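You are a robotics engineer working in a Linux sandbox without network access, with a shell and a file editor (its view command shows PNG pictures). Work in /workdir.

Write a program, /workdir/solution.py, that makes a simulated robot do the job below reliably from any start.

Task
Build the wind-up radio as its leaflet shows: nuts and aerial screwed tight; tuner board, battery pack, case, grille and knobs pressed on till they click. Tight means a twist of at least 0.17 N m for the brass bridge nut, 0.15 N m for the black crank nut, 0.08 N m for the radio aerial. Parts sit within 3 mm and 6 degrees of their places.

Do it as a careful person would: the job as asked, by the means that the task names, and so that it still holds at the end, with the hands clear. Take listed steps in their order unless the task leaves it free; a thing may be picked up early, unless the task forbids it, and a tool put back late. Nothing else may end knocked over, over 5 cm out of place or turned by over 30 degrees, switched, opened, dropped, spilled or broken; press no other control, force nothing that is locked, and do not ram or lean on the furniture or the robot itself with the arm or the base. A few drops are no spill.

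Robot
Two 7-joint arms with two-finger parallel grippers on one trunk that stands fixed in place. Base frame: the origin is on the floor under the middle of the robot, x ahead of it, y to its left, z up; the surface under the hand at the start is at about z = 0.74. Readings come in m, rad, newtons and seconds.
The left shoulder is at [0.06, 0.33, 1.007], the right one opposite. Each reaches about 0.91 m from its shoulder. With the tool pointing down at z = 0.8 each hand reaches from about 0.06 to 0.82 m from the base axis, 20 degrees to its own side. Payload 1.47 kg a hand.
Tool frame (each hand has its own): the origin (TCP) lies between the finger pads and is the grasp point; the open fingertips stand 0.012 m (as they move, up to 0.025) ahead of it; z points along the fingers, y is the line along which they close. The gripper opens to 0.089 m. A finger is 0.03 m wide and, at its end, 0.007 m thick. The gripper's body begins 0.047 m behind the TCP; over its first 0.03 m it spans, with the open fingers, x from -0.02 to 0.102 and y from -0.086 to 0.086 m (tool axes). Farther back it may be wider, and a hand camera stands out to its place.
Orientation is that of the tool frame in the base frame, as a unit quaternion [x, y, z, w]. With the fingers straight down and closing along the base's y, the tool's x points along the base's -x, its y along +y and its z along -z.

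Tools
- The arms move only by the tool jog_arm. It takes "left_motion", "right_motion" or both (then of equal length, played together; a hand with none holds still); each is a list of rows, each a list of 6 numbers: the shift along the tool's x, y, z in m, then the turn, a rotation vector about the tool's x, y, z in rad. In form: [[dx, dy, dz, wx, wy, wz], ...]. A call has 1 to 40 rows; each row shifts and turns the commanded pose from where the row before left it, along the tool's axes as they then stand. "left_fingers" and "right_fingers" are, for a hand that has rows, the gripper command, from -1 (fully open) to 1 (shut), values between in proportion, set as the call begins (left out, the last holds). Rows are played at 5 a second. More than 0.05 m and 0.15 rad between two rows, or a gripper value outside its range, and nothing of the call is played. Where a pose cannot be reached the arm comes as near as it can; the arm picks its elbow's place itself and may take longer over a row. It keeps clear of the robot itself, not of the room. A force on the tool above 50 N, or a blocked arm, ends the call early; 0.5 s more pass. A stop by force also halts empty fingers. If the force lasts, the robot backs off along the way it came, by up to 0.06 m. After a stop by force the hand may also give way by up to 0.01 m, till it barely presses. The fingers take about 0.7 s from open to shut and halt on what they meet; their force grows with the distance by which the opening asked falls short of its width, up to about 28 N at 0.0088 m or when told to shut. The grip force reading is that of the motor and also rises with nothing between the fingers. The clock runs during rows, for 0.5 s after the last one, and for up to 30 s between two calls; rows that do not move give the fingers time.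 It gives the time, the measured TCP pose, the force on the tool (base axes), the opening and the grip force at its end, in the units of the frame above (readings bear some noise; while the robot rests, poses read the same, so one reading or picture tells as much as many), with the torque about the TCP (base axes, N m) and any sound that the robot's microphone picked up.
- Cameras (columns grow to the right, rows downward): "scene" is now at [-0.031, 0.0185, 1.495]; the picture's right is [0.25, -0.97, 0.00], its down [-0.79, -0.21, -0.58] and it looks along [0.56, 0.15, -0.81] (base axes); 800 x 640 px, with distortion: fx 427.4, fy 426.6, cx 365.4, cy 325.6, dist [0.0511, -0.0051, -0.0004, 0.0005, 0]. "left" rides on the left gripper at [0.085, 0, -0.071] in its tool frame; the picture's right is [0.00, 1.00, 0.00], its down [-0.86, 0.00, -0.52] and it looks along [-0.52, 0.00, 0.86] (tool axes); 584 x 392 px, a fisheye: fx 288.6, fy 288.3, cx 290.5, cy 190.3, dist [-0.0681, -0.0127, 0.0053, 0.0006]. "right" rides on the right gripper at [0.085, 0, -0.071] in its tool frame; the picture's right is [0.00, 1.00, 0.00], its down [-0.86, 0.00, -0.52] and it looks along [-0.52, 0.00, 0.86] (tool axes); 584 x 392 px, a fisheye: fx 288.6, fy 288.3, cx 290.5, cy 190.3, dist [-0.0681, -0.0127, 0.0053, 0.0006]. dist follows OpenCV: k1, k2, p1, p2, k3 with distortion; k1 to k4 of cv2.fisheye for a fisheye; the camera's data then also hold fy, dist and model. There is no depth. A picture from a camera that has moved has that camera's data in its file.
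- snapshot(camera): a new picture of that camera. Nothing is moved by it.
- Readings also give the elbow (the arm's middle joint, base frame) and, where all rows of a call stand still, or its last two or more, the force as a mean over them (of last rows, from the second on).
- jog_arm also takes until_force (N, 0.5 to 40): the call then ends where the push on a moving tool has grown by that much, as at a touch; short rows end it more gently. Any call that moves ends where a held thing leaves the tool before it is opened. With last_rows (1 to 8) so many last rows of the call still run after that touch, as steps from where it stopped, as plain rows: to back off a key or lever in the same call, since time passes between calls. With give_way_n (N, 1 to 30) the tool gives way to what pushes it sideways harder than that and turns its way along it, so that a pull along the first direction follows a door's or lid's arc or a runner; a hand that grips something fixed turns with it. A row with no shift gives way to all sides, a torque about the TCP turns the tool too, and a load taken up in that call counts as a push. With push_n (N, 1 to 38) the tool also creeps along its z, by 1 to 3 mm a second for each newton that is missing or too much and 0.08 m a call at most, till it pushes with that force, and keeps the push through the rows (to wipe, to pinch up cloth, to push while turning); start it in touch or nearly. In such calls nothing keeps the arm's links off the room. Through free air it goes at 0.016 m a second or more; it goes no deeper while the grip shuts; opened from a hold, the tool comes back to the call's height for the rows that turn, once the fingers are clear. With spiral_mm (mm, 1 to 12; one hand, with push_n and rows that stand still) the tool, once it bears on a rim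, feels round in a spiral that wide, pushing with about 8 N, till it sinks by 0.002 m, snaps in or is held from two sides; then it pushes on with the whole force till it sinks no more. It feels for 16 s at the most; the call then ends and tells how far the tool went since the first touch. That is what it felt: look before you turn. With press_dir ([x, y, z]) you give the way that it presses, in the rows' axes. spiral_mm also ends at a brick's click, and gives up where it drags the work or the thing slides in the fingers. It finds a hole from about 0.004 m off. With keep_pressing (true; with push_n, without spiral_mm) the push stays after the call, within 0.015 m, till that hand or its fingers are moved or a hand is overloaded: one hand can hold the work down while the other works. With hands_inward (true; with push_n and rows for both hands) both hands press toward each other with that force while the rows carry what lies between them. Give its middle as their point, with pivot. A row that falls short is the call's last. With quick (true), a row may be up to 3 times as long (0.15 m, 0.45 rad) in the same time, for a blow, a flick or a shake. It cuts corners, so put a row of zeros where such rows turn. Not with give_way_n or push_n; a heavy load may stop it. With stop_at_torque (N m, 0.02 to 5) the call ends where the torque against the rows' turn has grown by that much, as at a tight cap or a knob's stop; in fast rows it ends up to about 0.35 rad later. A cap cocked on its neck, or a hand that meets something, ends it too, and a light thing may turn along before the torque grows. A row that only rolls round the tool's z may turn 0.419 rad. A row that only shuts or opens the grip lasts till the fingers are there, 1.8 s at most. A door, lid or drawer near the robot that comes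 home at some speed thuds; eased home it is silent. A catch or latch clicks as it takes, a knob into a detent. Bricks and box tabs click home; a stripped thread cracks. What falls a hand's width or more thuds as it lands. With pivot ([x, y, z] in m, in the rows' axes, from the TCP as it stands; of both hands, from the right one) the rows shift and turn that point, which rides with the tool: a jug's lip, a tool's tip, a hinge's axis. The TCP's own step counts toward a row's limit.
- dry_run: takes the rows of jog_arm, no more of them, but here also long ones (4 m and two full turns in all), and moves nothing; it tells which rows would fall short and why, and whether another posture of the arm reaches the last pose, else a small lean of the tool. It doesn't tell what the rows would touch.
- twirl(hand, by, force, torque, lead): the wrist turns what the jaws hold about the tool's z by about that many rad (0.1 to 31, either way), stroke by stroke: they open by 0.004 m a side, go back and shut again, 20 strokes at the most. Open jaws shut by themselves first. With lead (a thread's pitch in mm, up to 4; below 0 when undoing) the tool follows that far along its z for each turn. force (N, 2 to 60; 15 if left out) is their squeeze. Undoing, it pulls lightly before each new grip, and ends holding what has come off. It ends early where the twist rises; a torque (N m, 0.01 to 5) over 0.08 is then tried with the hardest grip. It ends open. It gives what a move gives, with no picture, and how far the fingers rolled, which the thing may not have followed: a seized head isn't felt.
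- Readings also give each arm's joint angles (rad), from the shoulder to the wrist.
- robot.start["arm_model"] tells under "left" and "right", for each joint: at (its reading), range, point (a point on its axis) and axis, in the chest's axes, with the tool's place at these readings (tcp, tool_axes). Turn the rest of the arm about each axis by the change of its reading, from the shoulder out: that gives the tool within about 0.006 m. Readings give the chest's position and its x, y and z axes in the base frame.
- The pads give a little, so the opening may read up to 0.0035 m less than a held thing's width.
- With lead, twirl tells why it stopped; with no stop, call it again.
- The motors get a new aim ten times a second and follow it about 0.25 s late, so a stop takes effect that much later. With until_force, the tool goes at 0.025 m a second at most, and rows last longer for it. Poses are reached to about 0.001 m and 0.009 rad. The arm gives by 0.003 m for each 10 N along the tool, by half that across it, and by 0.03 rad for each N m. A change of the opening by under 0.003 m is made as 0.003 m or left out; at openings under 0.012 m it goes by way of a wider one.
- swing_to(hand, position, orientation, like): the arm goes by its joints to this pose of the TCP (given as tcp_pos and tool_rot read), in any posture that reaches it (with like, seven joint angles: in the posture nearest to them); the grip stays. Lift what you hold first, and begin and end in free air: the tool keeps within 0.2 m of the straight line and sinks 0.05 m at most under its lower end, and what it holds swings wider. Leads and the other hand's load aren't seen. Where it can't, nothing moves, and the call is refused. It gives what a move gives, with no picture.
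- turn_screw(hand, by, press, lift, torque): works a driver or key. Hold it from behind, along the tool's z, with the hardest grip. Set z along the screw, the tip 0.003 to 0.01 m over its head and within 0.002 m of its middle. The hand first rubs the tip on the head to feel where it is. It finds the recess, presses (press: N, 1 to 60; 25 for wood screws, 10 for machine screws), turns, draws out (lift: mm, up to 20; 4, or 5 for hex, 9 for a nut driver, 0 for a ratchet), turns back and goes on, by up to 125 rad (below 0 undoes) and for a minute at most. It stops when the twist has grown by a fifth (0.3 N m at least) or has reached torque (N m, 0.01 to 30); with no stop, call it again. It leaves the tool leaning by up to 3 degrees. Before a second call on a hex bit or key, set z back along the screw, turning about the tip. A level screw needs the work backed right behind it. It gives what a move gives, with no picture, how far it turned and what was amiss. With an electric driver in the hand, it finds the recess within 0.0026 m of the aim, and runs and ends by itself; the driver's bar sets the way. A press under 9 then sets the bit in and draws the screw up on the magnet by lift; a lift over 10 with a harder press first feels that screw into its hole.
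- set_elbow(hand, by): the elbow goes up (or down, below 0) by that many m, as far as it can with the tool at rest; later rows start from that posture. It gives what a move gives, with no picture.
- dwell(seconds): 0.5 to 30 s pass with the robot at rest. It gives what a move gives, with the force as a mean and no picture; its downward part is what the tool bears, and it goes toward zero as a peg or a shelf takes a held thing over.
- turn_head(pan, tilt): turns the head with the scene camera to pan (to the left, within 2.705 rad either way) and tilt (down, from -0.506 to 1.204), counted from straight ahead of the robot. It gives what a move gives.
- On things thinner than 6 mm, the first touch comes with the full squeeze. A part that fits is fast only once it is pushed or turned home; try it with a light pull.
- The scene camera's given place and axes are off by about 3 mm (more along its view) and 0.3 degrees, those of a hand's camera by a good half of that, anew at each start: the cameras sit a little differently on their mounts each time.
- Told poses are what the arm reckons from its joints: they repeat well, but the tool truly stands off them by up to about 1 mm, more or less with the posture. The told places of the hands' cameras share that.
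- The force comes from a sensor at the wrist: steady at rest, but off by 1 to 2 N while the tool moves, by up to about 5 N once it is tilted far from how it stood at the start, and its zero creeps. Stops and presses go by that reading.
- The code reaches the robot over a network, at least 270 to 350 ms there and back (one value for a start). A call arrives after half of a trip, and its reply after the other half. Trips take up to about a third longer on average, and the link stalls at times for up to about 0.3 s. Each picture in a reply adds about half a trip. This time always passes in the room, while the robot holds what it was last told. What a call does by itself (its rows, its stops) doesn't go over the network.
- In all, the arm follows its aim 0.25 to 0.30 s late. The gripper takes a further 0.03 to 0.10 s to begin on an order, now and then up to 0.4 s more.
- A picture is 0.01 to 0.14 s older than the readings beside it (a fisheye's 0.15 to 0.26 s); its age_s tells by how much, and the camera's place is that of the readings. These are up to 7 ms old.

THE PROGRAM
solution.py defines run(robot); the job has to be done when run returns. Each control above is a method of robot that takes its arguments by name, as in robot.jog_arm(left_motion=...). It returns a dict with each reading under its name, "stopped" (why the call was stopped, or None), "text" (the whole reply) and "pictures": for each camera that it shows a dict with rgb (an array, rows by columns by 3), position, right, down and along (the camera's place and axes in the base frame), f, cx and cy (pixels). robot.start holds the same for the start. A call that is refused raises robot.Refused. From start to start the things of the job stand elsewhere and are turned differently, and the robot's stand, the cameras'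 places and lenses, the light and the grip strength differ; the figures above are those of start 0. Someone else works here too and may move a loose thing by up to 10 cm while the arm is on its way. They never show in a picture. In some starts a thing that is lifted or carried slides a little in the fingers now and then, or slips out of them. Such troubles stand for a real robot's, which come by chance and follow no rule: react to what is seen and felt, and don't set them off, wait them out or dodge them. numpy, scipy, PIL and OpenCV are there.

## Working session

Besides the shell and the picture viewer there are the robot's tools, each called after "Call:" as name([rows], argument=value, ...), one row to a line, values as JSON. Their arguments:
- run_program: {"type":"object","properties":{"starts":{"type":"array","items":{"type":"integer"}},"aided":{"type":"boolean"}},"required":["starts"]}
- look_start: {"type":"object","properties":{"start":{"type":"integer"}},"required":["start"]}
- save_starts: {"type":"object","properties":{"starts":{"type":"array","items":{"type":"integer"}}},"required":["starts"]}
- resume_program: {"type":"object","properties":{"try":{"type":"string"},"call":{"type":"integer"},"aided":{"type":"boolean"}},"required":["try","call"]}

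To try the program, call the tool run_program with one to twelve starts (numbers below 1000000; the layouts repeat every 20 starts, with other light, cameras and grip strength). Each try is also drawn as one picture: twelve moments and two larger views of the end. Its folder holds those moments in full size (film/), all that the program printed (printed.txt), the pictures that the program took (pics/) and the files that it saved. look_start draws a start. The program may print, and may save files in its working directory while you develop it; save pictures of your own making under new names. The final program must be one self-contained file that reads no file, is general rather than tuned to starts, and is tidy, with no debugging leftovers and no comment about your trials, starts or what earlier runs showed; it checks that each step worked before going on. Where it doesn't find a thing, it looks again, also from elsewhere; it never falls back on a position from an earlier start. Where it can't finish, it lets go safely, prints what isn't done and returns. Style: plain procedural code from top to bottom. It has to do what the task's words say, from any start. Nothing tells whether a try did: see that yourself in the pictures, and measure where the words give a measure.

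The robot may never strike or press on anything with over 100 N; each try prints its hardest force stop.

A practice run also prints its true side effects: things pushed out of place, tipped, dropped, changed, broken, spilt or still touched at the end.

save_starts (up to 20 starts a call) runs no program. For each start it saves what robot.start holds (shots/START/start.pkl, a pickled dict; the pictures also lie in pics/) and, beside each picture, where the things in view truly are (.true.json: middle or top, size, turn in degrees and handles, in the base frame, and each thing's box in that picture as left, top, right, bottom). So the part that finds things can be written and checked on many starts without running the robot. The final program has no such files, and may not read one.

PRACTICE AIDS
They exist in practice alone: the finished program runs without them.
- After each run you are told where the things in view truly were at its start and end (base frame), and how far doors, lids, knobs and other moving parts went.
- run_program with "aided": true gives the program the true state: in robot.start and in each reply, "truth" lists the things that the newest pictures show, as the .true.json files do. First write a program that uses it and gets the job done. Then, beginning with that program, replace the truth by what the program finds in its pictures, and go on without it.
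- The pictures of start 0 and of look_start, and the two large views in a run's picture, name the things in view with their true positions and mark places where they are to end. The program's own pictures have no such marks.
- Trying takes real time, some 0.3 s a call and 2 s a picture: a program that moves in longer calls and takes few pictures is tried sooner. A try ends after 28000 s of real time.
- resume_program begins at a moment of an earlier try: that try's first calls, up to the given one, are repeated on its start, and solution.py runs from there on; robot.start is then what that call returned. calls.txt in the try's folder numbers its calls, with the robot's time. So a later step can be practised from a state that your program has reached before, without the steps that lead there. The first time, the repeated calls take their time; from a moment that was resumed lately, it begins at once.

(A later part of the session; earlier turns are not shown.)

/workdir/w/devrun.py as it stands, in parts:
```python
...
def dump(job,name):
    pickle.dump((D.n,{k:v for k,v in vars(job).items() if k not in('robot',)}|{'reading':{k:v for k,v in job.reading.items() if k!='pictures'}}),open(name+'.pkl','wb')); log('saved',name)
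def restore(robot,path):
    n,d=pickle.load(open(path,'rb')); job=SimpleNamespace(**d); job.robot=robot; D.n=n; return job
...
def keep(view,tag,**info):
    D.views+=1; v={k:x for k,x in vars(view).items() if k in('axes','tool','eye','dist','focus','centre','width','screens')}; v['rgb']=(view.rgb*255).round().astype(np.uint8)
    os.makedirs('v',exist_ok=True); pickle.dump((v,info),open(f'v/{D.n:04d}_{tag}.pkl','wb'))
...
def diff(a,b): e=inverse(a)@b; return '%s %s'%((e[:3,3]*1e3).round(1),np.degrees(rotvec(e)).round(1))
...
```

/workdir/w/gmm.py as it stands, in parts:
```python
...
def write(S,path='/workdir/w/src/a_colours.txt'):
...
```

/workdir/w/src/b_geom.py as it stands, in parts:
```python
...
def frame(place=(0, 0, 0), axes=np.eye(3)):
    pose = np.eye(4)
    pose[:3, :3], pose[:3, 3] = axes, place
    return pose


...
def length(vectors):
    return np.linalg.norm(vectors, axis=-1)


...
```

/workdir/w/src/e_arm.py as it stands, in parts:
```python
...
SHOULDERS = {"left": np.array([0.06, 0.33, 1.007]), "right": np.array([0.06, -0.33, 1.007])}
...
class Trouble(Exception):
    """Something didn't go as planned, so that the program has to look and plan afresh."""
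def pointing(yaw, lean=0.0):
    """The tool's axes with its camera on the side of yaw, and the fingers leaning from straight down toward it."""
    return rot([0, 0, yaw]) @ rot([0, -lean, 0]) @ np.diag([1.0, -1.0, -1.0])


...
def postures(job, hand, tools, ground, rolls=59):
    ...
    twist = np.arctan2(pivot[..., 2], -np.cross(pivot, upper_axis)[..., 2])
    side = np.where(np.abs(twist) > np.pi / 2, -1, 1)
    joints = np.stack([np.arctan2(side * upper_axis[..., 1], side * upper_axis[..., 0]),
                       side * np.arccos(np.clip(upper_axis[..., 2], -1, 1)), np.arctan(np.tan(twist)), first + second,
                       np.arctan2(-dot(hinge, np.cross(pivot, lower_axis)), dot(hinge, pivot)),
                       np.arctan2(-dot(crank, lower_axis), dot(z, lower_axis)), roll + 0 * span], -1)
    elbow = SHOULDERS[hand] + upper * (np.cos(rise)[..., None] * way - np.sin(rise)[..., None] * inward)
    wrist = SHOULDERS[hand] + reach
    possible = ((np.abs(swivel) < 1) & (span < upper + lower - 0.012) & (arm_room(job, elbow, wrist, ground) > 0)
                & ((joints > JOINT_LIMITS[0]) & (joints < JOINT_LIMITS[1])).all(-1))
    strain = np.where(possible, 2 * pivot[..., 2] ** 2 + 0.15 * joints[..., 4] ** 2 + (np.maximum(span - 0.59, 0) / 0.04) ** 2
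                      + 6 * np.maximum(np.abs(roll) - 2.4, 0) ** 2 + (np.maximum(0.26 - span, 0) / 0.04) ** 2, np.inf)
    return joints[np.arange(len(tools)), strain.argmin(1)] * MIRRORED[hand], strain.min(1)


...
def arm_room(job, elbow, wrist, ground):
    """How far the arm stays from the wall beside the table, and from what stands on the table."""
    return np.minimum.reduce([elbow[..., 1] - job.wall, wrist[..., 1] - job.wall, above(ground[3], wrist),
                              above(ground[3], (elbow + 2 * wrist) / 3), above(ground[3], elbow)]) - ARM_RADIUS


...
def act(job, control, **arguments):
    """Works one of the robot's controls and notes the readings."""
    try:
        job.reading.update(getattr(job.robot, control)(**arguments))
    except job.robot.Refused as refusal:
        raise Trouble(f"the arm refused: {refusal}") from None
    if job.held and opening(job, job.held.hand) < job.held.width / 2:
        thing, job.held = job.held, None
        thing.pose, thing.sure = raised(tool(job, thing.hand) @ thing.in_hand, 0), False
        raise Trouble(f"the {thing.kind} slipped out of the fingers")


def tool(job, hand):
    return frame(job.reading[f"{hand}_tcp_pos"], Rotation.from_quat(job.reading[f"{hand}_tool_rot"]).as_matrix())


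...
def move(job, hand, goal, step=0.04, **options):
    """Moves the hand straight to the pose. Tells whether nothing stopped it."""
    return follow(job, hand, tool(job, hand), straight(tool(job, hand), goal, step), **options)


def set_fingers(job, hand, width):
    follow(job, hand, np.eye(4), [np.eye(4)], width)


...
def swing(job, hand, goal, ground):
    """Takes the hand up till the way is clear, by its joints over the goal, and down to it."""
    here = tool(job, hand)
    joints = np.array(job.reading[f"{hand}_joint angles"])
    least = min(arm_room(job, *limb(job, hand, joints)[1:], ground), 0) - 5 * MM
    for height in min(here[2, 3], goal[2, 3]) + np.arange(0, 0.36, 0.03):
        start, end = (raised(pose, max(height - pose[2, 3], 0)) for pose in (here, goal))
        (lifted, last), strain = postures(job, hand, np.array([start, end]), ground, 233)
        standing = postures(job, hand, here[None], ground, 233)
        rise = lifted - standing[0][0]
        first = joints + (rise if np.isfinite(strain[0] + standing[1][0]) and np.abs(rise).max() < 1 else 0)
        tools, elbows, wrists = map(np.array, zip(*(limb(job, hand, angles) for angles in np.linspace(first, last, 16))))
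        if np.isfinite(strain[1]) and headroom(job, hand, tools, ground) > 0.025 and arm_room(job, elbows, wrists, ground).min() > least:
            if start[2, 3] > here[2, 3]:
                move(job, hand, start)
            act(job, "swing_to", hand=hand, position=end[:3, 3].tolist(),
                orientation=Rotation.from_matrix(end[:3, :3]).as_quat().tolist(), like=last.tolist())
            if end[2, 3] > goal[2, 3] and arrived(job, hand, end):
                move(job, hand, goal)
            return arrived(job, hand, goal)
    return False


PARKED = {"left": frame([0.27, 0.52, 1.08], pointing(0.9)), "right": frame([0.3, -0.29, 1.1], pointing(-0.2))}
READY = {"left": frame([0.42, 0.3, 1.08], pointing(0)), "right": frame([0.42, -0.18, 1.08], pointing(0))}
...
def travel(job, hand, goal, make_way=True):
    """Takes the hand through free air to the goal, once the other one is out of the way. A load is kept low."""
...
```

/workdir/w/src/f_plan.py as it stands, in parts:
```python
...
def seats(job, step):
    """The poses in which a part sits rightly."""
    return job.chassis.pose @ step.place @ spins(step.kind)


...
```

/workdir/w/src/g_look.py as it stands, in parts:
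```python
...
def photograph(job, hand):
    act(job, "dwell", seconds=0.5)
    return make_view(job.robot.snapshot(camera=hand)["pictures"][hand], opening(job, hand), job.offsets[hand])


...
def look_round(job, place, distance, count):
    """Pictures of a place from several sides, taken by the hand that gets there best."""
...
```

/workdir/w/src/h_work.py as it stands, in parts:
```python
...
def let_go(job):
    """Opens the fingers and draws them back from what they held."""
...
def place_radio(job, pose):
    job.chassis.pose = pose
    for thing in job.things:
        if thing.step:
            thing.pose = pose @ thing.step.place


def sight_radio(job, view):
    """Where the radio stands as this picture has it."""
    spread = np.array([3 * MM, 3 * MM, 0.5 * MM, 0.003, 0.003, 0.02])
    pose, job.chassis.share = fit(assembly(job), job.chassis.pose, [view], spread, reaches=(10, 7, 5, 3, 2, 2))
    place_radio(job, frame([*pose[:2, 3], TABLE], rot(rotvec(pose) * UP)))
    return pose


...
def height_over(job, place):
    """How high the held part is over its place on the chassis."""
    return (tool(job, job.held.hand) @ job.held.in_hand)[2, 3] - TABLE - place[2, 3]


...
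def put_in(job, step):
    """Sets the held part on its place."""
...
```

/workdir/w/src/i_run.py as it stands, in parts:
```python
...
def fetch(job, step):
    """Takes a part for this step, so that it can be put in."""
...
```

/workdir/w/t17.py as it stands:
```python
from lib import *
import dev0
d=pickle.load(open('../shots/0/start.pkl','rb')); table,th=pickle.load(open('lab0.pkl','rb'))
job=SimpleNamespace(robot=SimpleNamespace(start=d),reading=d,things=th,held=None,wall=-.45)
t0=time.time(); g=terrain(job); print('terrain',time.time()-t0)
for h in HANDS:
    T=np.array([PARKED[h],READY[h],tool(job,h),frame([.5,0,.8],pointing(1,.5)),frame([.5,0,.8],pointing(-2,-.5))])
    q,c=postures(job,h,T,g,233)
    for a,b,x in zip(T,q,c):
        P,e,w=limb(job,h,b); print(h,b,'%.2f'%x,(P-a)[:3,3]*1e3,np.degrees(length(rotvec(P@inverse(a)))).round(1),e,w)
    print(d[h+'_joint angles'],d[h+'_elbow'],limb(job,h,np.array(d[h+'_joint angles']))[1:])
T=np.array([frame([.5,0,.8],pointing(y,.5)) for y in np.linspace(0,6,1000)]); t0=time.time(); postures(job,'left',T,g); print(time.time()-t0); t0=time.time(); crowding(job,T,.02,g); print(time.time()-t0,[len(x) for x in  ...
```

View /workdir/runs/008_start4/room.png

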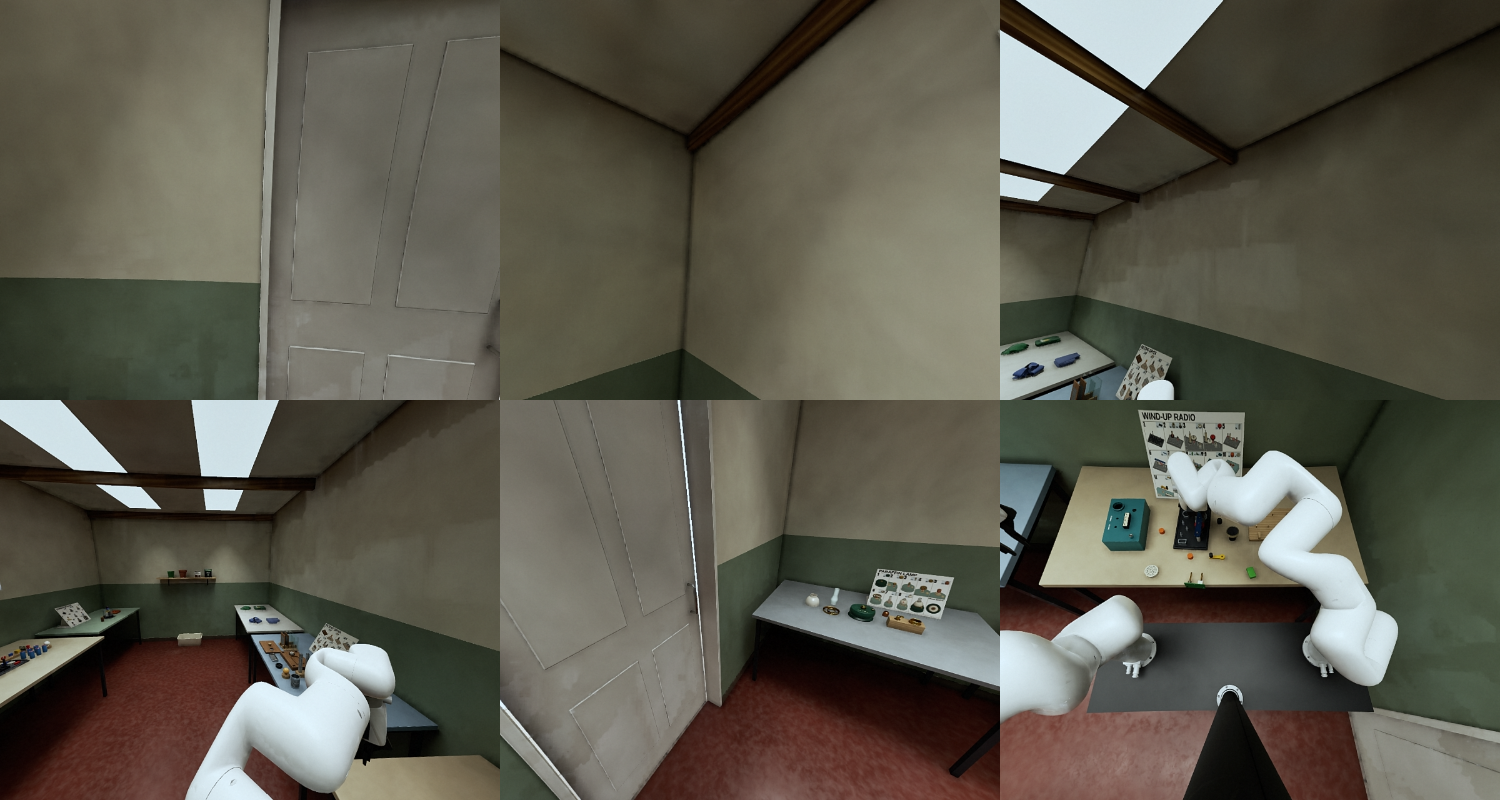

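```bash
cd /workdir/w && python3 - <<'EOF'
s=open('src/e_arm.py').read()
s=s.replace('''PARKED = {"left": frame([0.27, 0.52, 1.08], pointing(0.9)), "right": frame([0.3, -0.29, 1.1], pointing(-0.2))}''','''PARKED = {"left": frame([0.2, 0.6, 1.12], pointing(1.1)), "right": frame([0.33, -0.31, 1.38], pointing(0, 0.9))}''')
s=s.replace('''            act(job, "swing_to", hand=hand, position=end[:3, 3].tolist(),
                orientation=Rotation.from_matrix(end[:3, :3]).as_quat().tolist(), like=last.tolist())
''','''            try:
                act(job, "swing_to", hand=hand, position=end[:3, 3].tolist(),
                    orientation=Rotation.from_matrix(end[:3, :3]).as_quat().tolist(), like=last.tolist())
            except job.robot.Refused:
                return False
''')
s=s.replace('''    try:
        job.reading.update(getattr(job.robot, control)(**arguments))
    except job.robot.Refused as refusal:
        raise Trouble(f"the arm refused: {refusal}") from None
''','''    job.reading.update(getattr(job.robot, control)(**arguments))
''')
s=s.replace('''    possible = ((np.abs(swivel) < 1) & (span < upper + lower - 0.012) & (arm_room(job, elbow, wrist, ground) > 0)
''','''    apart = np.minimum(length((wrist - SHOULDERS[hand] * [1, -1, 1])[..., :2]) - 0.2, length(wrist[..., :2] + [0.05, 0]) - 0.15)
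    possible = ((np.abs(swivel) < 1) & (span < upper + lower - 0.012) & (arm_room(job, elbow, wrist, ground) > 0) & (apart > 0)
''')
open('src/e_arm.py','w').write(s)
EOF
python3 t17.py | head -14
cat > exp.py <<'EOF'
def pic(job,hand,tag):
    v=photograph(job,hand); keep(v,tag); return v
def done(job,t,st): t.step=st; place_radio(job,job.chassis.pose)
def experiment(robot):
    job=restore(robot,'/workdir/runs/008_start4/nut.pkl'); job.reading.update(robot.start); D.n=267; t=job.held; job.held=None; hand=t.hand
    q=tool(job,hand); act(job,'twirl',hand=hand,by=20,lead=1.2,torque=0.2); log(diff(q,tool(job,hand))); sight_radio(job,pic(job,hand,'b'))
    set_fingers(job,hand,0)
    for i in range(2):
        q=tool(job,hand); act(job,'jog_arm',**{hand+'_motion':[[0,0,0,0,0,.02]]*12+[[0]*6]*3},stop_at_torque=.22); log(diff(q,tool(job,hand)))
        act(job,'dwell',seconds=.5); log(job.reading[hand+'_ft_torque'],job.reading[hand+'_force'])
    sight_radio(job,pic(job,hand,'b'))
    job.held=t; let_go(job); done(job,t,STEPS[8]); dump(job,'s9')
    st=STEPS[9]; fetch(job,st); t=job.held; hand=t.hand; pic(job,hand,'c'); h=put_in(job,st); say(st.kind,'height %.1f'%(h*1e3)); dump(job,'bat')
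    for f in (10,15,20,25,30):
        act(job,'jog_arm',**{hand+'_motion':[[0]*6]*5},push_n=f,press_dir=(-tool(job,hand)[2,:3]).tolist()); log(height_over(job,st.place)*1e3)
    pic(job,hand,'d'); let_go(job); pic(job,hand,'e'); done(job,t,st); dump(job,'s10')
EOF
```

```text
terrain 0.04707956314086914Traceback (most recent call last):
  File "/workdir/w/t17.py", line 10, in <module>
    P,e,w=limb(job,h,b); print(h,b,'%.2f'%x,(P-a)[:3,3]*1e3,np.degrees(length(rotvec(P@inverse(a)))).round(1),e,w)
          ~~~~^^^^^^^^^
  File "/workdir/w/src/e_arm.py", line 69, in limb
    model = job.arm_model[hand]
            ^^^^^^^^^^^^^
AttributeError: 'types.SimpleNamespace' object has no attribute 'arm_model'
```

Call:
resume_program(try="008_start4", call=267)

```text
start 4: the program ran to its end; ended at 778 s after 57 calls; force stops 0; side effects: none; picture: runs/009_start4/film.png
truly, at the start (base frame, m): radio chassis middle [0.629, 0.166, 0.796], turned 178.0 degrees; spring drum middle [0.473, -0.105, 0.78], turned 129.0 degrees; cream gear middle [0.46, -0.324, 0.757], turned 108.0 degrees; red gear middle [0.645, -0.021, 0.757], turned 109.0 degrees; small dynamo middle [0.457, -0.017, 0.756], turned 5.0 degrees; white spacer middle [0.673, -0.073, 0.747], turned 168.0 degrees; white spacer middle [0.717, -0.081, 0.757], turned -80.0 degrees; blue gear bridge middle [0.566, -0.198, 0.769], turned -90.0 degrees; small loudspeaker middle [0.568, -0.016, 0.764], turned -69.0 degrees; yellow crank middle [0.463, 0.053, 0.755], turned 90.0 degrees; brass bridge nut middle [0.762, 0.039, 0.747], turned -14.0 degrees; brass bridge nut middle [0.451, -0.231, 0.747], turned -162.0 degrees; tuner board middle [0.352, 0.14, 0.745], turned 85.0 degrees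; green battery pack middle [0.382, -0.094, 0.747], turned -162.0 degrees; teal radio case middle [0.617, 0.454, 0.779], turned -179.0 degrees; speaker grille middle [0.39, 0.329, 0.747], turned 104.0 degrees
truly, at the end (base frame, m): radio chassis middle [0.624, 0.167, 0.796], turned 177.0 degrees; spring drum middle [0.672, 0.13, 0.792], turned 116.0 degrees; cream gear middle [0.637, 0.132, 0.769], turned 149.0 degrees; red gear middle [0.607, 0.133, 0.769], turned 128.0 degrees; small dynamo middle [0.581, 0.134, 0.768], turned -59.0 degrees; white spacer middle [0.548, 0.135, 0.769], turned 163.0 degrees; blue gear bridge middle [0.632, 0.131, 0.79], turned 177.0 degrees; small loudspeaker middle [0.568, -0.016, 0.764], turned -69.0 degrees; yellow crank middle [0.463, 0.053, 0.755], turned 90.0 degrees; brass bridge nut middle [0.762, 0.039, 0.747], turned -14.0 degrees; brass bridge nut middle [0.548, 0.136, 0.8], turned 180.0 degrees; tuner board middle [0.352, 0.14, 0.745], turned 85.0 degrees; green battery pack middle [0.532, 0.207, 0.777], turned -3.0 degrees; teal radio case middle [0.617, 0.454, 0.779], turned -179.0 degrees; speaker grille middle [0.39, 0.329, 0.747], turned 104.0 degrees; black crank nut middle [0.662, 0.044, 0.749], turned -18.0 degrees
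battery height 0.6
```

```bash
cd /workdir/runs && cut -c1-420 009_start4/log.txt; cd ../w;  python3 show.py 009_start4 '*_look' '*_c' '*_d' '*_e' '*pick' half=0 size=584 dots=0
```

```text
 268  684.0  . twirl right by=20 lead=1.2 torque=0.2 [548.2 136.1 818.4] F [-0.1, -0.2, -0.1] Tz 0.01 w35.9 fingers rolled: 12.758 | strokes: 7 | stopped: the twist at the wrist rose to the torque asked for
 268  684.0 [-0.3  0.3  2.1] [-0.1 -0.2 -7.4]
 270  685.3 radio 0.36 [-0.1  0.6  0.3] [-0.1 -0.   0.1]
 271  687.5  . jog_arm right motion=1 fingers=1.0 [548.1 136.1 818.5] F [0.3, 0.2, 0.1] Tz -0.05 w23.1 
 272  688.8  . jog_arm right motion=15 stop_at_torque=0.22 [548.1 136.1 818.5] F [0.3, 0.0, 0.3] Tz -0.16 w23.1 stopped in row 2 (right hand): the torque grew by the amount asked; the commanded pose is now the measured one
 272  688.8 [0. 0. 0.] [ 0.2 -0.1  0.5]
 273  690.2 [0.1, -0.06, 0.01] [-2.2, -2.1, 1.7]
 274  691.5  . jog_arm right motion=15 stop_at_torque=0.22 [548.1 136.1 818.5] F [0.4, -0.2, 0.1] Tz -0.1 w23.1 stopped in row 3 (right hand): the torque grew by the amount asked; the commanded pose is now the measured one
 274  691.5 [0. 0. 0.] [0.1 0.1 0.5]
 275  692.9 [0.17, -0.1, -0.1] [1.0, 0.1, 0.2]
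 277  694.4 radio 0.36 [0.3 0.2 0.3] [-0.1 -0.   0.1]
 278  696.4  . jog_arm right motion=1 fingers=0.234 [548.1 136.1 818.5] F [0.2, -0.7, 0.1] Tz 0.02 w34.0 
 279  697.7  . jog_arm right motion=2 [547.9 136.3 845.5] F [0.1, -0.1, 0.1] Tz 0.01 w34.0 
 279  697.7 saved s9
 279  697.7 examine [ 0.38 -0.09  0.75] 0.05
 280  699.2  . jog_arm right motion=1 fingers=-1.0 [548.  136.5 845.4] F [0.0, -0.1, 0.2] Tz 0.01 w88.8 
 281  701.6  . jog_arm left motion=7 [ 199.7  599.9 1119.6] F [0.9, 0.3, 0.0] Tz 0.01 w26.0 
 282  704.3  . swing_to right  [372.2 -78.4 845.9] F [0.3, 0.0, 0.4] Tz 0.01 w88.8 
 285  710.7  . swing_to right  [374.6 -81.3 846.7] F [0.1, 0.0, -0.2] Tz 0.01 w88.8 
 288  715.1  . swing_to right  [395.2 -86.6 846.7] F [0.0, -0.5, 0.1] Tz -0.01 w88.8 
 290  716.5 recognised battery[382. -95. 747.] tilt90 c1.9 s0.48?; missing ['tuner']
 290  716.5 plan battery[382. -95. 747.] tilt90 c1.9 s0.48 left w28 th-30 tip[-10.   0.  27.] pick 60 1s
 291  720.6  . jog_arm left motion=1 fingers=0.144 [ 199.9  599.7 1119.5] F [0.6, 0.5, 0.0] Tz 0.0 w38.0 
 292  725.7  . swing_to right  [ 329.8 -310.6 1380. ] F [-1.1, 0.5, 0.7] Tz -0.06 w88.8 
 293  729.5  . swing_to left  [ 334.2 -110.   813.8] F [-0.8, 0.0, 1.2] Tz -0.04 w38.0 
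 294  730.6  . jog_arm left motion=1 [ 334.  -109.1  784.7] F [-0.6, 0.0, 0.9] Tz -0.05 w38.0 
 296  732.0 confirm battery[382. -94. 747.] tilt90 c2.4 s0.42 [ 0.4  0.3 -0. ]
 297  733.8  . jog_arm left motion=1 [ 339.9 -107.6  781.1] F [-0.7, 0.2, 1.1] Tz -0.05 w38.0 
 298  736.0  . jog_arm left motion=4 until_force=5.0 [ 360.1 -100.7  768.8] F [-0.7, 0.2, 0.9] Tz -0.04 w38.0 
 299  737.5  . jog_arm left motion=1 fingers=1.0 [ 359.8 -100.8  769.1] F [-0.9, 0.5, 1.4] Tz -0.05 w28.8 
 300  739.1  . jog_arm left motion=3 [ 359.5 -100.6  793.8] F [-0.8, 0.3, 0.3] Tz -0.06 w28.8 
 303  745.7  . jog_arm left motion=18 [554.6 204.8 840.3] F [1.2, 1.0, -0.8] Tz 0.08 w28.8 
 305  747.1 load battery 0.50 [-0.3 -0.1 -0. ] [-0.  -1.5  0.4]
 305  747.1 radio 0.43 [0.1 0.4 0.1] [-0.  -0.  -0.1]
 306  749.2  . jog_arm left motion=2 [553.3 204.8 821.3] F [1.3, 1.0, -0.5] Tz 0.07 w28.8 
 308  750.6 load battery 0.55 [ 0.6 -0.  -0.1] [-0.  -1.2  0.2]
 308  750.6 radio 0.40 [ 0.1 -0.1  0.1] [-0. -0.  0.]
 309  752.3  . jog_arm left motion=1 [552.6 205.3 820. ] F [1.3, 1.0, -0.3] Tz 0.08 w28.8 
 310  754.0  . jog_arm left motion=4 until_force=4.0 [552.1 204.8 815.6] F [0.7, 1.0, -0.1] Tz 0.08 w28.8 stopped in row 4 (left hand): touch
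 311  755.6  . jog_arm left motion=4 until_force=4.0 [552.1 204.9 815.5] F [0.3, 1.2, 0.3] Tz 0.08 w28.8 stopped in row 3 (left hand): touch
 312  758.8  . jog_arm left motion=3 push_n=8 spiral_mm=3 press_dir=[0.46 0.01 0.89] [552.8 204.9 800.7] F [1.5, 0.5, 1.3] Tz 0.1 w28.8 the left tool went since the first touch: [0.0001, -0.0001, -0.0145] | stopped in row 3 (left hand): it sank and bears again, or is held from two sides; the commanded pose is now the measured one
 313  760.3  . jog_arm left motion=3 until_force=5.0 [553.  205.1 800.6] F [0.3, 1.0, 4.5] Tz 0.06 w28.8 
 313  760.3 ## battery height 0.6
 313  760.3 saved bat
 314  762.2  . jog_arm left motion=5 push_n=10 press_dir=[0.48 0.01 0.88] [553.3 205.2 800.4] F [-1.2, 1.5, 8.7] Tz 0.04 w28.8 
 314  762.2 0.4743279196165566
 315  764.1  . jog_arm left motion=5 push_n=15 press_dir=[0.48 0.01 0.88] [553.3 205.1 800.4] F [-2.1, 1.9, 14.1] Tz 0.04 w28.8 
 315  764.1 0.5597705573726734
 316  766.0  . jog_arm left motion=5 push_n=20 press_dir=[0.49 0.01 0.87] [553.9 205.2 800.1] F [-2.8, 2.4, 19.4] Tz 0.02 w28.8 
 316  766.0 0.2597705573727065
 317  767.9  . jog_arm left motion=5 push_n=25 press_dir=[0.49 0.01 0.87] [554.  205.2 800.1] F [-5.2, 2.7, 24.0] Tz 0.0 w28.8 
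 317  767.9 0.2594871592256458
 318  769.8  . jog_arm left motion=5 push_n=30 press_dir=[0.49 0.01 0.87] [554.  205.1 800.1] F [-7.1, 3.2, 28.2] Tz -0.02 w28.8 
 318  769.8 0.31367464255050925
 321  773.9  . jog_arm left motion=1 fingers=0.144 [554.1 205.3 800.1] F [1.0, 1.1, 0.3] Tz 0.09 w37.6 
 322  775.4  . jog_arm left motion=3 [568.2 203.7 813.8] F [1.1, 0.9, 0.1] Tz 0.07 w38.0 
 324  776.8 saved s10
 324  776.8 cpu 4
```

View /workdir/w/a.png

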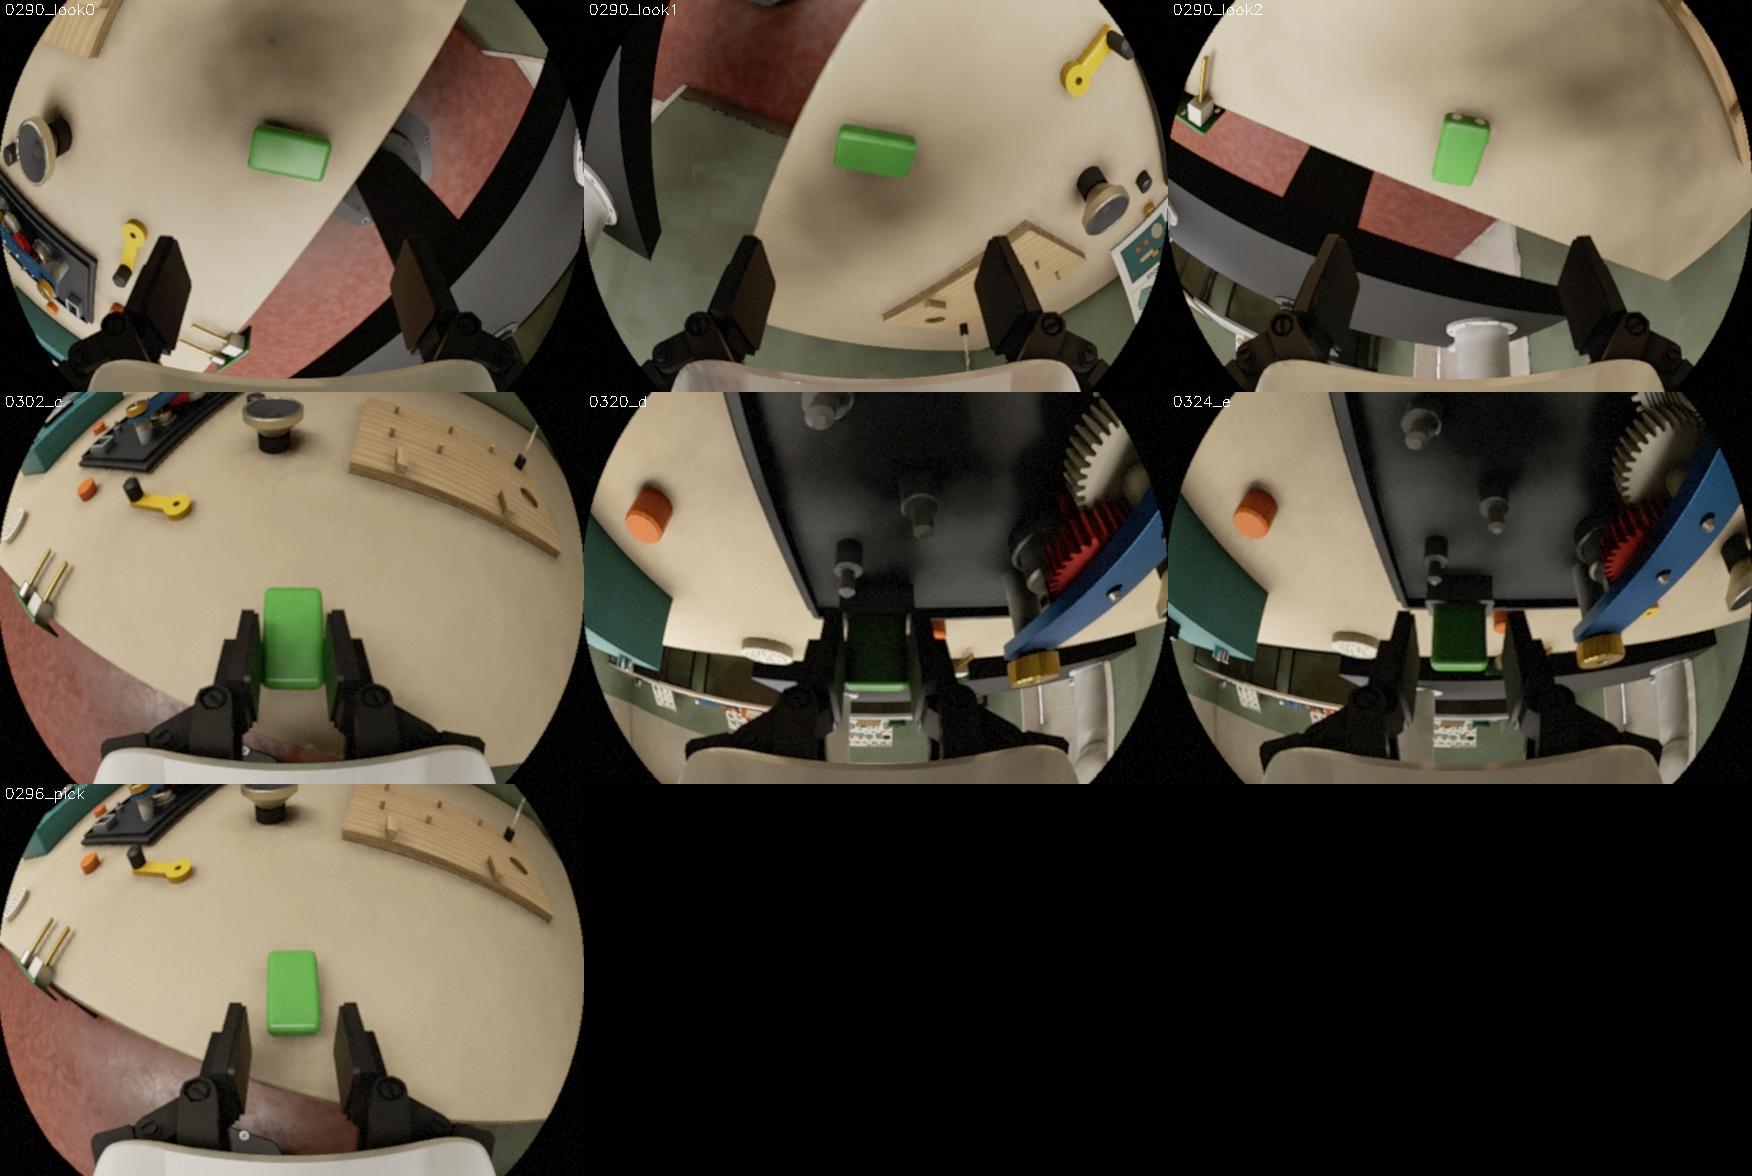

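```bash
cd /workdir/w && cat > exp.py <<'EOF'
def pic(job,hand,tag):
    v=photograph(job,hand); keep(v,tag); return v
def done(job,t,st): t.step=st; place_radio(job,job.chassis.pose)
def experiment(robot):
    job=restore(robot,'/workdir/runs/009_start4/s10.pkl')
    log(robot.start.keys()); log(robot.start['text'])
    r=robot.snapshot(camera='left')
    for t in r['truth']['things'] if isinstance(r['truth'],dict) else r['truth']: log(t)
    P=seats(job,STEPS[9])[0]
    for i,v in enumerate(look_round(job,P[:3,3]+[0,0,.04],.15,2)): keep(v,f'top{i}',kind='battery',after=P)
    set_fingers(job,'left',0)
    goal=frame(P[:3,3]+[0,0,.05+.025+.01],pointing(0.0)); travel(job,'left',goal)
    for f in (8,15,25,36):
        act(job,'jog_arm',left_motion=[[0]*6]*5,push_n=f)
    log(D.last.keys()); log(D.last['text'])
    move(job,'left',goal)
EOF
python3 - <<'EOF'
from PIL import Image
Image.open('/workdir/w/leaf.png').crop((770,600,1150,1040)).resize((1140,1320),Image.LANCZOS).save('/workdir/w/b.png')
EOF
```

```text
(no output)
```

Call:
resume_program(try="009_start4", call=324, aided=true)

```text
start 4: the program ran to its end; ended at 808 s after 17 calls; force stops 0; side effects: wr pack is still touched; picture: runs/010_start4/film.png
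truly, at the start (base frame, m): radio chassis middle [0.629, 0.166, 0.796], turned 178.0 degrees; spring drum middle [0.473, -0.105, 0.78], turned 129.0 degrees; cream gear middle [0.46, -0.324, 0.757], turned 108.0 degrees; red gear middle [0.645, -0.021, 0.757], turned 109.0 degrees; small dynamo middle [0.457, -0.017, 0.756], turned 5.0 degrees; white spacer middle [0.673, -0.073, 0.747], turned 168.0 degrees; white spacer middle [0.717, -0.081, 0.757], turned -80.0 degrees; blue gear bridge middle [0.566, -0.198, 0.769], turned -90.0 degrees; small loudspeaker middle [0.568, -0.016, 0.764], turned -69.0 degrees; yellow crank middle [0.463, 0.053, 0.755], turned 90.0 degrees; brass bridge nut middle [0.762, 0.039, 0.747], turned -14.0 degrees; brass bridge nut middle [0.451, -0.231, 0.747], turned -162.0 degrees; tuner board middle [0.352, 0.14, 0.745], turned 85.0 degrees; green battery pack middle [0.382, -0.094, 0.747], turned -162.0 degrees; teal radio case middle [0.617, 0.454, 0.779], turned -179.0 degrees; speaker grille middle [0.39, 0.329, 0.747], turned 104.0 degrees
truly, at the end (base frame, m): radio chassis middle [0.624, 0.167, 0.796], turned 177.0 degrees; spring drum middle [0.672, 0.129, 0.792], turned 116.0 degrees; cream gear middle [0.637, 0.132, 0.769], turned 149.0 degrees; red gear middle [0.607, 0.133, 0.768], turned 128.0 degrees; small dynamo middle [0.581, 0.134, 0.768], turned -59.0 degrees; white spacer middle [0.548, 0.135, 0.769], turned 163.0 degrees; blue gear bridge middle [0.631, 0.131, 0.79], turned 177.0 degrees; small loudspeaker middle [0.568, -0.016, 0.764], turned -69.0 degrees; yellow crank middle [0.463, 0.053, 0.755], turned 90.0 degrees; brass bridge nut middle [0.762, 0.039, 0.747], turned -14.0 degrees; brass bridge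 nut middle [0.548, 0.136, 0.8], turned 180.0 degrees; tuner board middle [0.352, 0.14, 0.745], turned 85.0 degrees; green battery pack middle [0.532, 0.206, 0.777], turned -3.0 degrees; teal radio case middle [0.617, 0.454, 0.779], turned -179.0 degrees; speaker grille middle [0.39, 0.329, 0.747], turned 104.0 degrees; black crank nut middle [0.662, 0.044, 0.749], turned -18.0 degrees
```

```bash
cd /workdir/runs && cut -c1-420 010_start4/log.txt; cd ../w; python3 show.py 010_start4 '*top' dots=0 cols=2 size=400; python3 -c "
from PIL import Image
a=Image.open('a.png');b=Image.open('b.png').resize((570,660));S=Image.new('RGB',(1370,660));S.paste(a,(0,0));S.paste(b,(800,0));S.save('a.png')"
```

```text
 324    0.0 dict_keys(['stopped', 'text', 't', 'left_tcp_pos', 'left_tool_rot', 'left_force', 'left_ft_torque', 'left_grip_width', 'left_grasp_force', 'left_joint angles', 'left_elbow', 'right_tcp_pos', 'right_tool_rot', 'right_force', 'right_ft_torque', 'right_grip_width', 'right_grasp_force', 'right_joint angles', 'right_elbow', 'chest position', 'chest axes', 'head pan, tilt', 'taken', 'truth', 'pictures', 'arm_mo
 324    0.0 taken
 325    0.0 {'name': 'radio chassis', 'centre': [0.624, 0.167, 0.796], 'size': [0.242, 0.154, 0.112], 'yaw': 177.0, 'tilt': 0, 'foot_top_z': [0.74, 0.852]}
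 325    0.0 {'name': 'spring drum', 'centre': [0.672, 0.13, 0.792], 'size': [0.052, 0.052, 0.08], 'yaw': 116.0, 'tilt': 0, 'foot_top_z': [0.752, 0.832]}
 325    0.0 {'name': 'cream gear', 'centre': [0.637, 0.132, 0.769], 'size': [0.043, 0.043, 0.034], 'yaw': 149.0, 'tilt': 0, 'foot_top_z': [0.752, 0.786]}
 325    0.0 {'name': 'red gear', 'centre': [0.607, 0.133, 0.769], 'size': [0.038, 0.038, 0.033], 'yaw': 128.0, 'tilt': 0, 'foot_top_z': [0.752, 0.785]}
 325    0.0 {'name': 'small dynamo', 'centre': [0.581, 0.134, 0.768], 'size': [0.028, 0.028, 0.032], 'yaw': -59.0, 'tilt': 0, 'foot_top_z': [0.752, 0.784]}
 325    0.0 {'name': 'white spacer', 'centre': [0.548, 0.135, 0.769], 'size': [0.015, 0.015, 0.035], 'yaw': 163.0, 'tilt': 0, 'foot_top_z': [0.752, 0.787]}
 325    0.0 {'name': 'white spacer', 'centre': [0.714, 0.127, 0.769], 'size': [0.015, 0.015, 0.035], 'yaw': -156.0, 'tilt': 0, 'foot_top_z': [0.752, 0.787]}
 325    0.0 {'name': 'blue gear bridge', 'centre': [0.631, 0.131, 0.79], 'size': [0.19, 0.026, 0.006], 'yaw': 177.0, 'tilt': 0, 'foot_top_z': [0.787, 0.793]}
 325    0.0 {'name': 'small loudspeaker', 'centre': [0.568, -0.016, 0.764], 'size': [0.055, 0.055, 0.048], 'yaw': -69.0, 'tilt': 0, 'foot_top_z': [0.74, 0.788]}
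 325    0.0 {'name': 'yellow crank', 'centre': [0.463, 0.053, 0.755], 'size': [0.067, 0.022, 0.03], 'yaw': 90.0, 'tilt': 0, 'foot_top_z': [0.74, 0.77]}
 325    0.0 {'name': 'brass bridge nut', 'centre': [0.762, 0.039, 0.747], 'size': [0.023, 0.023, 0.014], 'yaw': -14.0, 'tilt': 0, 'foot_top_z': [0.74, 0.754]}
 325    0.0 {'name': 'brass bridge nut', 'centre': [0.548, 0.136, 0.8], 'size': [0.023, 0.023, 0.014], 'yaw': 180.0, 'tilt': 0, 'foot_top_z': [0.793, 0.807]}
 325    0.0 {'name': 'tuner board', 'centre': [0.352, 0.14, 0.745], 'size': [0.084, 0.038, 0.062], 'yaw': 85.0, 'tilt': 90, 'foot_top_z': [0.725, 0.764]}
 325    0.0 {'name': 'green battery pack', 'centre': [0.532, 0.206, 0.777], 'size': [0.015, 0.029, 0.05], 'yaw': -3.0, 'tilt': 180, 'foot_top_z': [0.752, 0.802]}
 325    0.0 {'name': 'teal radio case', 'centre': [0.617, 0.454, 0.779], 'size': [0.238, 0.15, 0.078], 'yaw': -179.0, 'tilt': 0, 'foot_top_z': [0.74, 0.818]}
 325    0.0 {'name': 'speaker grille', 'centre': [0.39, 0.329, 0.747], 'size': [0.058, 0.058, 0.013], 'yaw': 104.0, 'tilt': 0, 'foot_top_z': [0.74, 0.753]}
 326  781.3  . jog_arm left motion=1 fingers=-1.0 [566.2 204.1 813.1] F [0.9, 1.2, 0.1] Tz 0.09 w88.4 
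 327  783.4  . jog_arm left motion=6 [525.  206.3 862.1] F [1.2, 1.0, 0.0] Tz 0.04 w88.4 
 330  789.0  . swing_to left  [538.  209.2 862.1] F [0.0, 0.4, 0.9] Tz -0.01 w88.4 
 333  792.8  . jog_arm left motion=1 fingers=1.0 [538.  209.3 861.9] F [0.1, 0.3, 0.7] Tz -0.01 w0.0 
 334  793.9  . jog_arm left motion=1 [537.7 209.4 867.5] F [0.0, 0.4, 0.7] Tz -0.01 w0.0 
 335  797.6  . swing_to left  [531.5 206.4 867.1] F [0.5, 0.5, 0.1] Tz 0.0 w0.0 
 336  798.9  . jog_arm left motion=1 [531.5 205.6 837.3] F [0.5, 0.4, 0.3] Tz 0.01 w0.0 
 337  800.9  . jog_arm left motion=5 push_n=8 [532.  205.7 826.5] F [-2.1, 1.6, 9.3] Tz 0.01 w0.0 
 338  802.8  . jog_arm left motion=5 push_n=15 [532.1 205.6 826.5] F [-5.3, 2.4, 15.3] Tz 0.0 w0.0 
 339  804.7  . jog_arm left motion=5 push_n=25 [532.3 205.6 826.5] F [-9.9, 3.8, 25.0] Tz 0.0 w0.0 
 340  806.6  . jog_arm left motion=5 push_n=36 [532.8 205.5 826.4] F [-15.3, 5.3, 36.3] Tz -0.01 w0.0 
 340  806.6 dict_keys(['stopped', 'text', 't', 'left_tcp_pos', 'left_tool_rot', 'left_force', 'left_mean force', 'left_ft_torque', 'left_grip_width', 'left_grasp_force', 'left_joint angles', 'left_elbow', 'right_tcp_pos', 'right_tool_rot', 'right_force', 'right_mean force', 'right_ft_torque', 'right_grip_width', 'right_grasp_force', 'right_joint angles', 'right_elbow', "left joints allow a turn about the tool's z of"
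 340  806.6 t: 806.6
left_tcp_pos: [0.5328, 0.2055, 0.8264]
left_tool_rot: [1.0, 0.002, -0.001, 0.003]
left_force: [-15.3, 5.3, 36.3]
left_mean force: [-14.93, 5.19, 35.05]
left_ft_torque: [0.05, 0.63, -0.01]
left_grip_width: 0.0
left_grasp_force: 21.6
left_joint angles: [0.283, 0.265, -0.03, 2.145, 0.019, 0.731, 0.246]
left_elbow: [0.1831, 0.2961, 1.2761]
right_tcp_pos: [0.3287, -0.3099, 1.3804]
right_tool_rot: [0.9, 0.0, 0.437, 0.001]
right_force: [-0.8, 0.3, 1.3]
right_mean force: [-0.8, 0.38, 1.2]
right_ft_torque: [-0.02, 0.06, -0.03]
right_grip_width: 0.0888
right_grasp_force: 0.1
right_joint angles: [-0.887, -0.475, 0.257, 1.23, -2.56, -1.539, 2.772]
right_elbow: [0.0143, -0.2529, 1.291]
left joints allow a turn about the tool's z of: [4.014, -3.491]
chest position: [-0.0009, -0.0002, 1.0069]
chest axes: [[1.0, 0.0, 0.001], [0.0, 1.0, 0.0001], [-0.001, -0.0001, 1.0]]
head pan, tilt: [0.002, 1.201]
 341  807.7  . jog_arm left motion=1 [532.5 205.6 826.3] F [-1.1, 1.0, 14.2] Tz 0.02 w0.0 
 341  807.7 cpu 1
```

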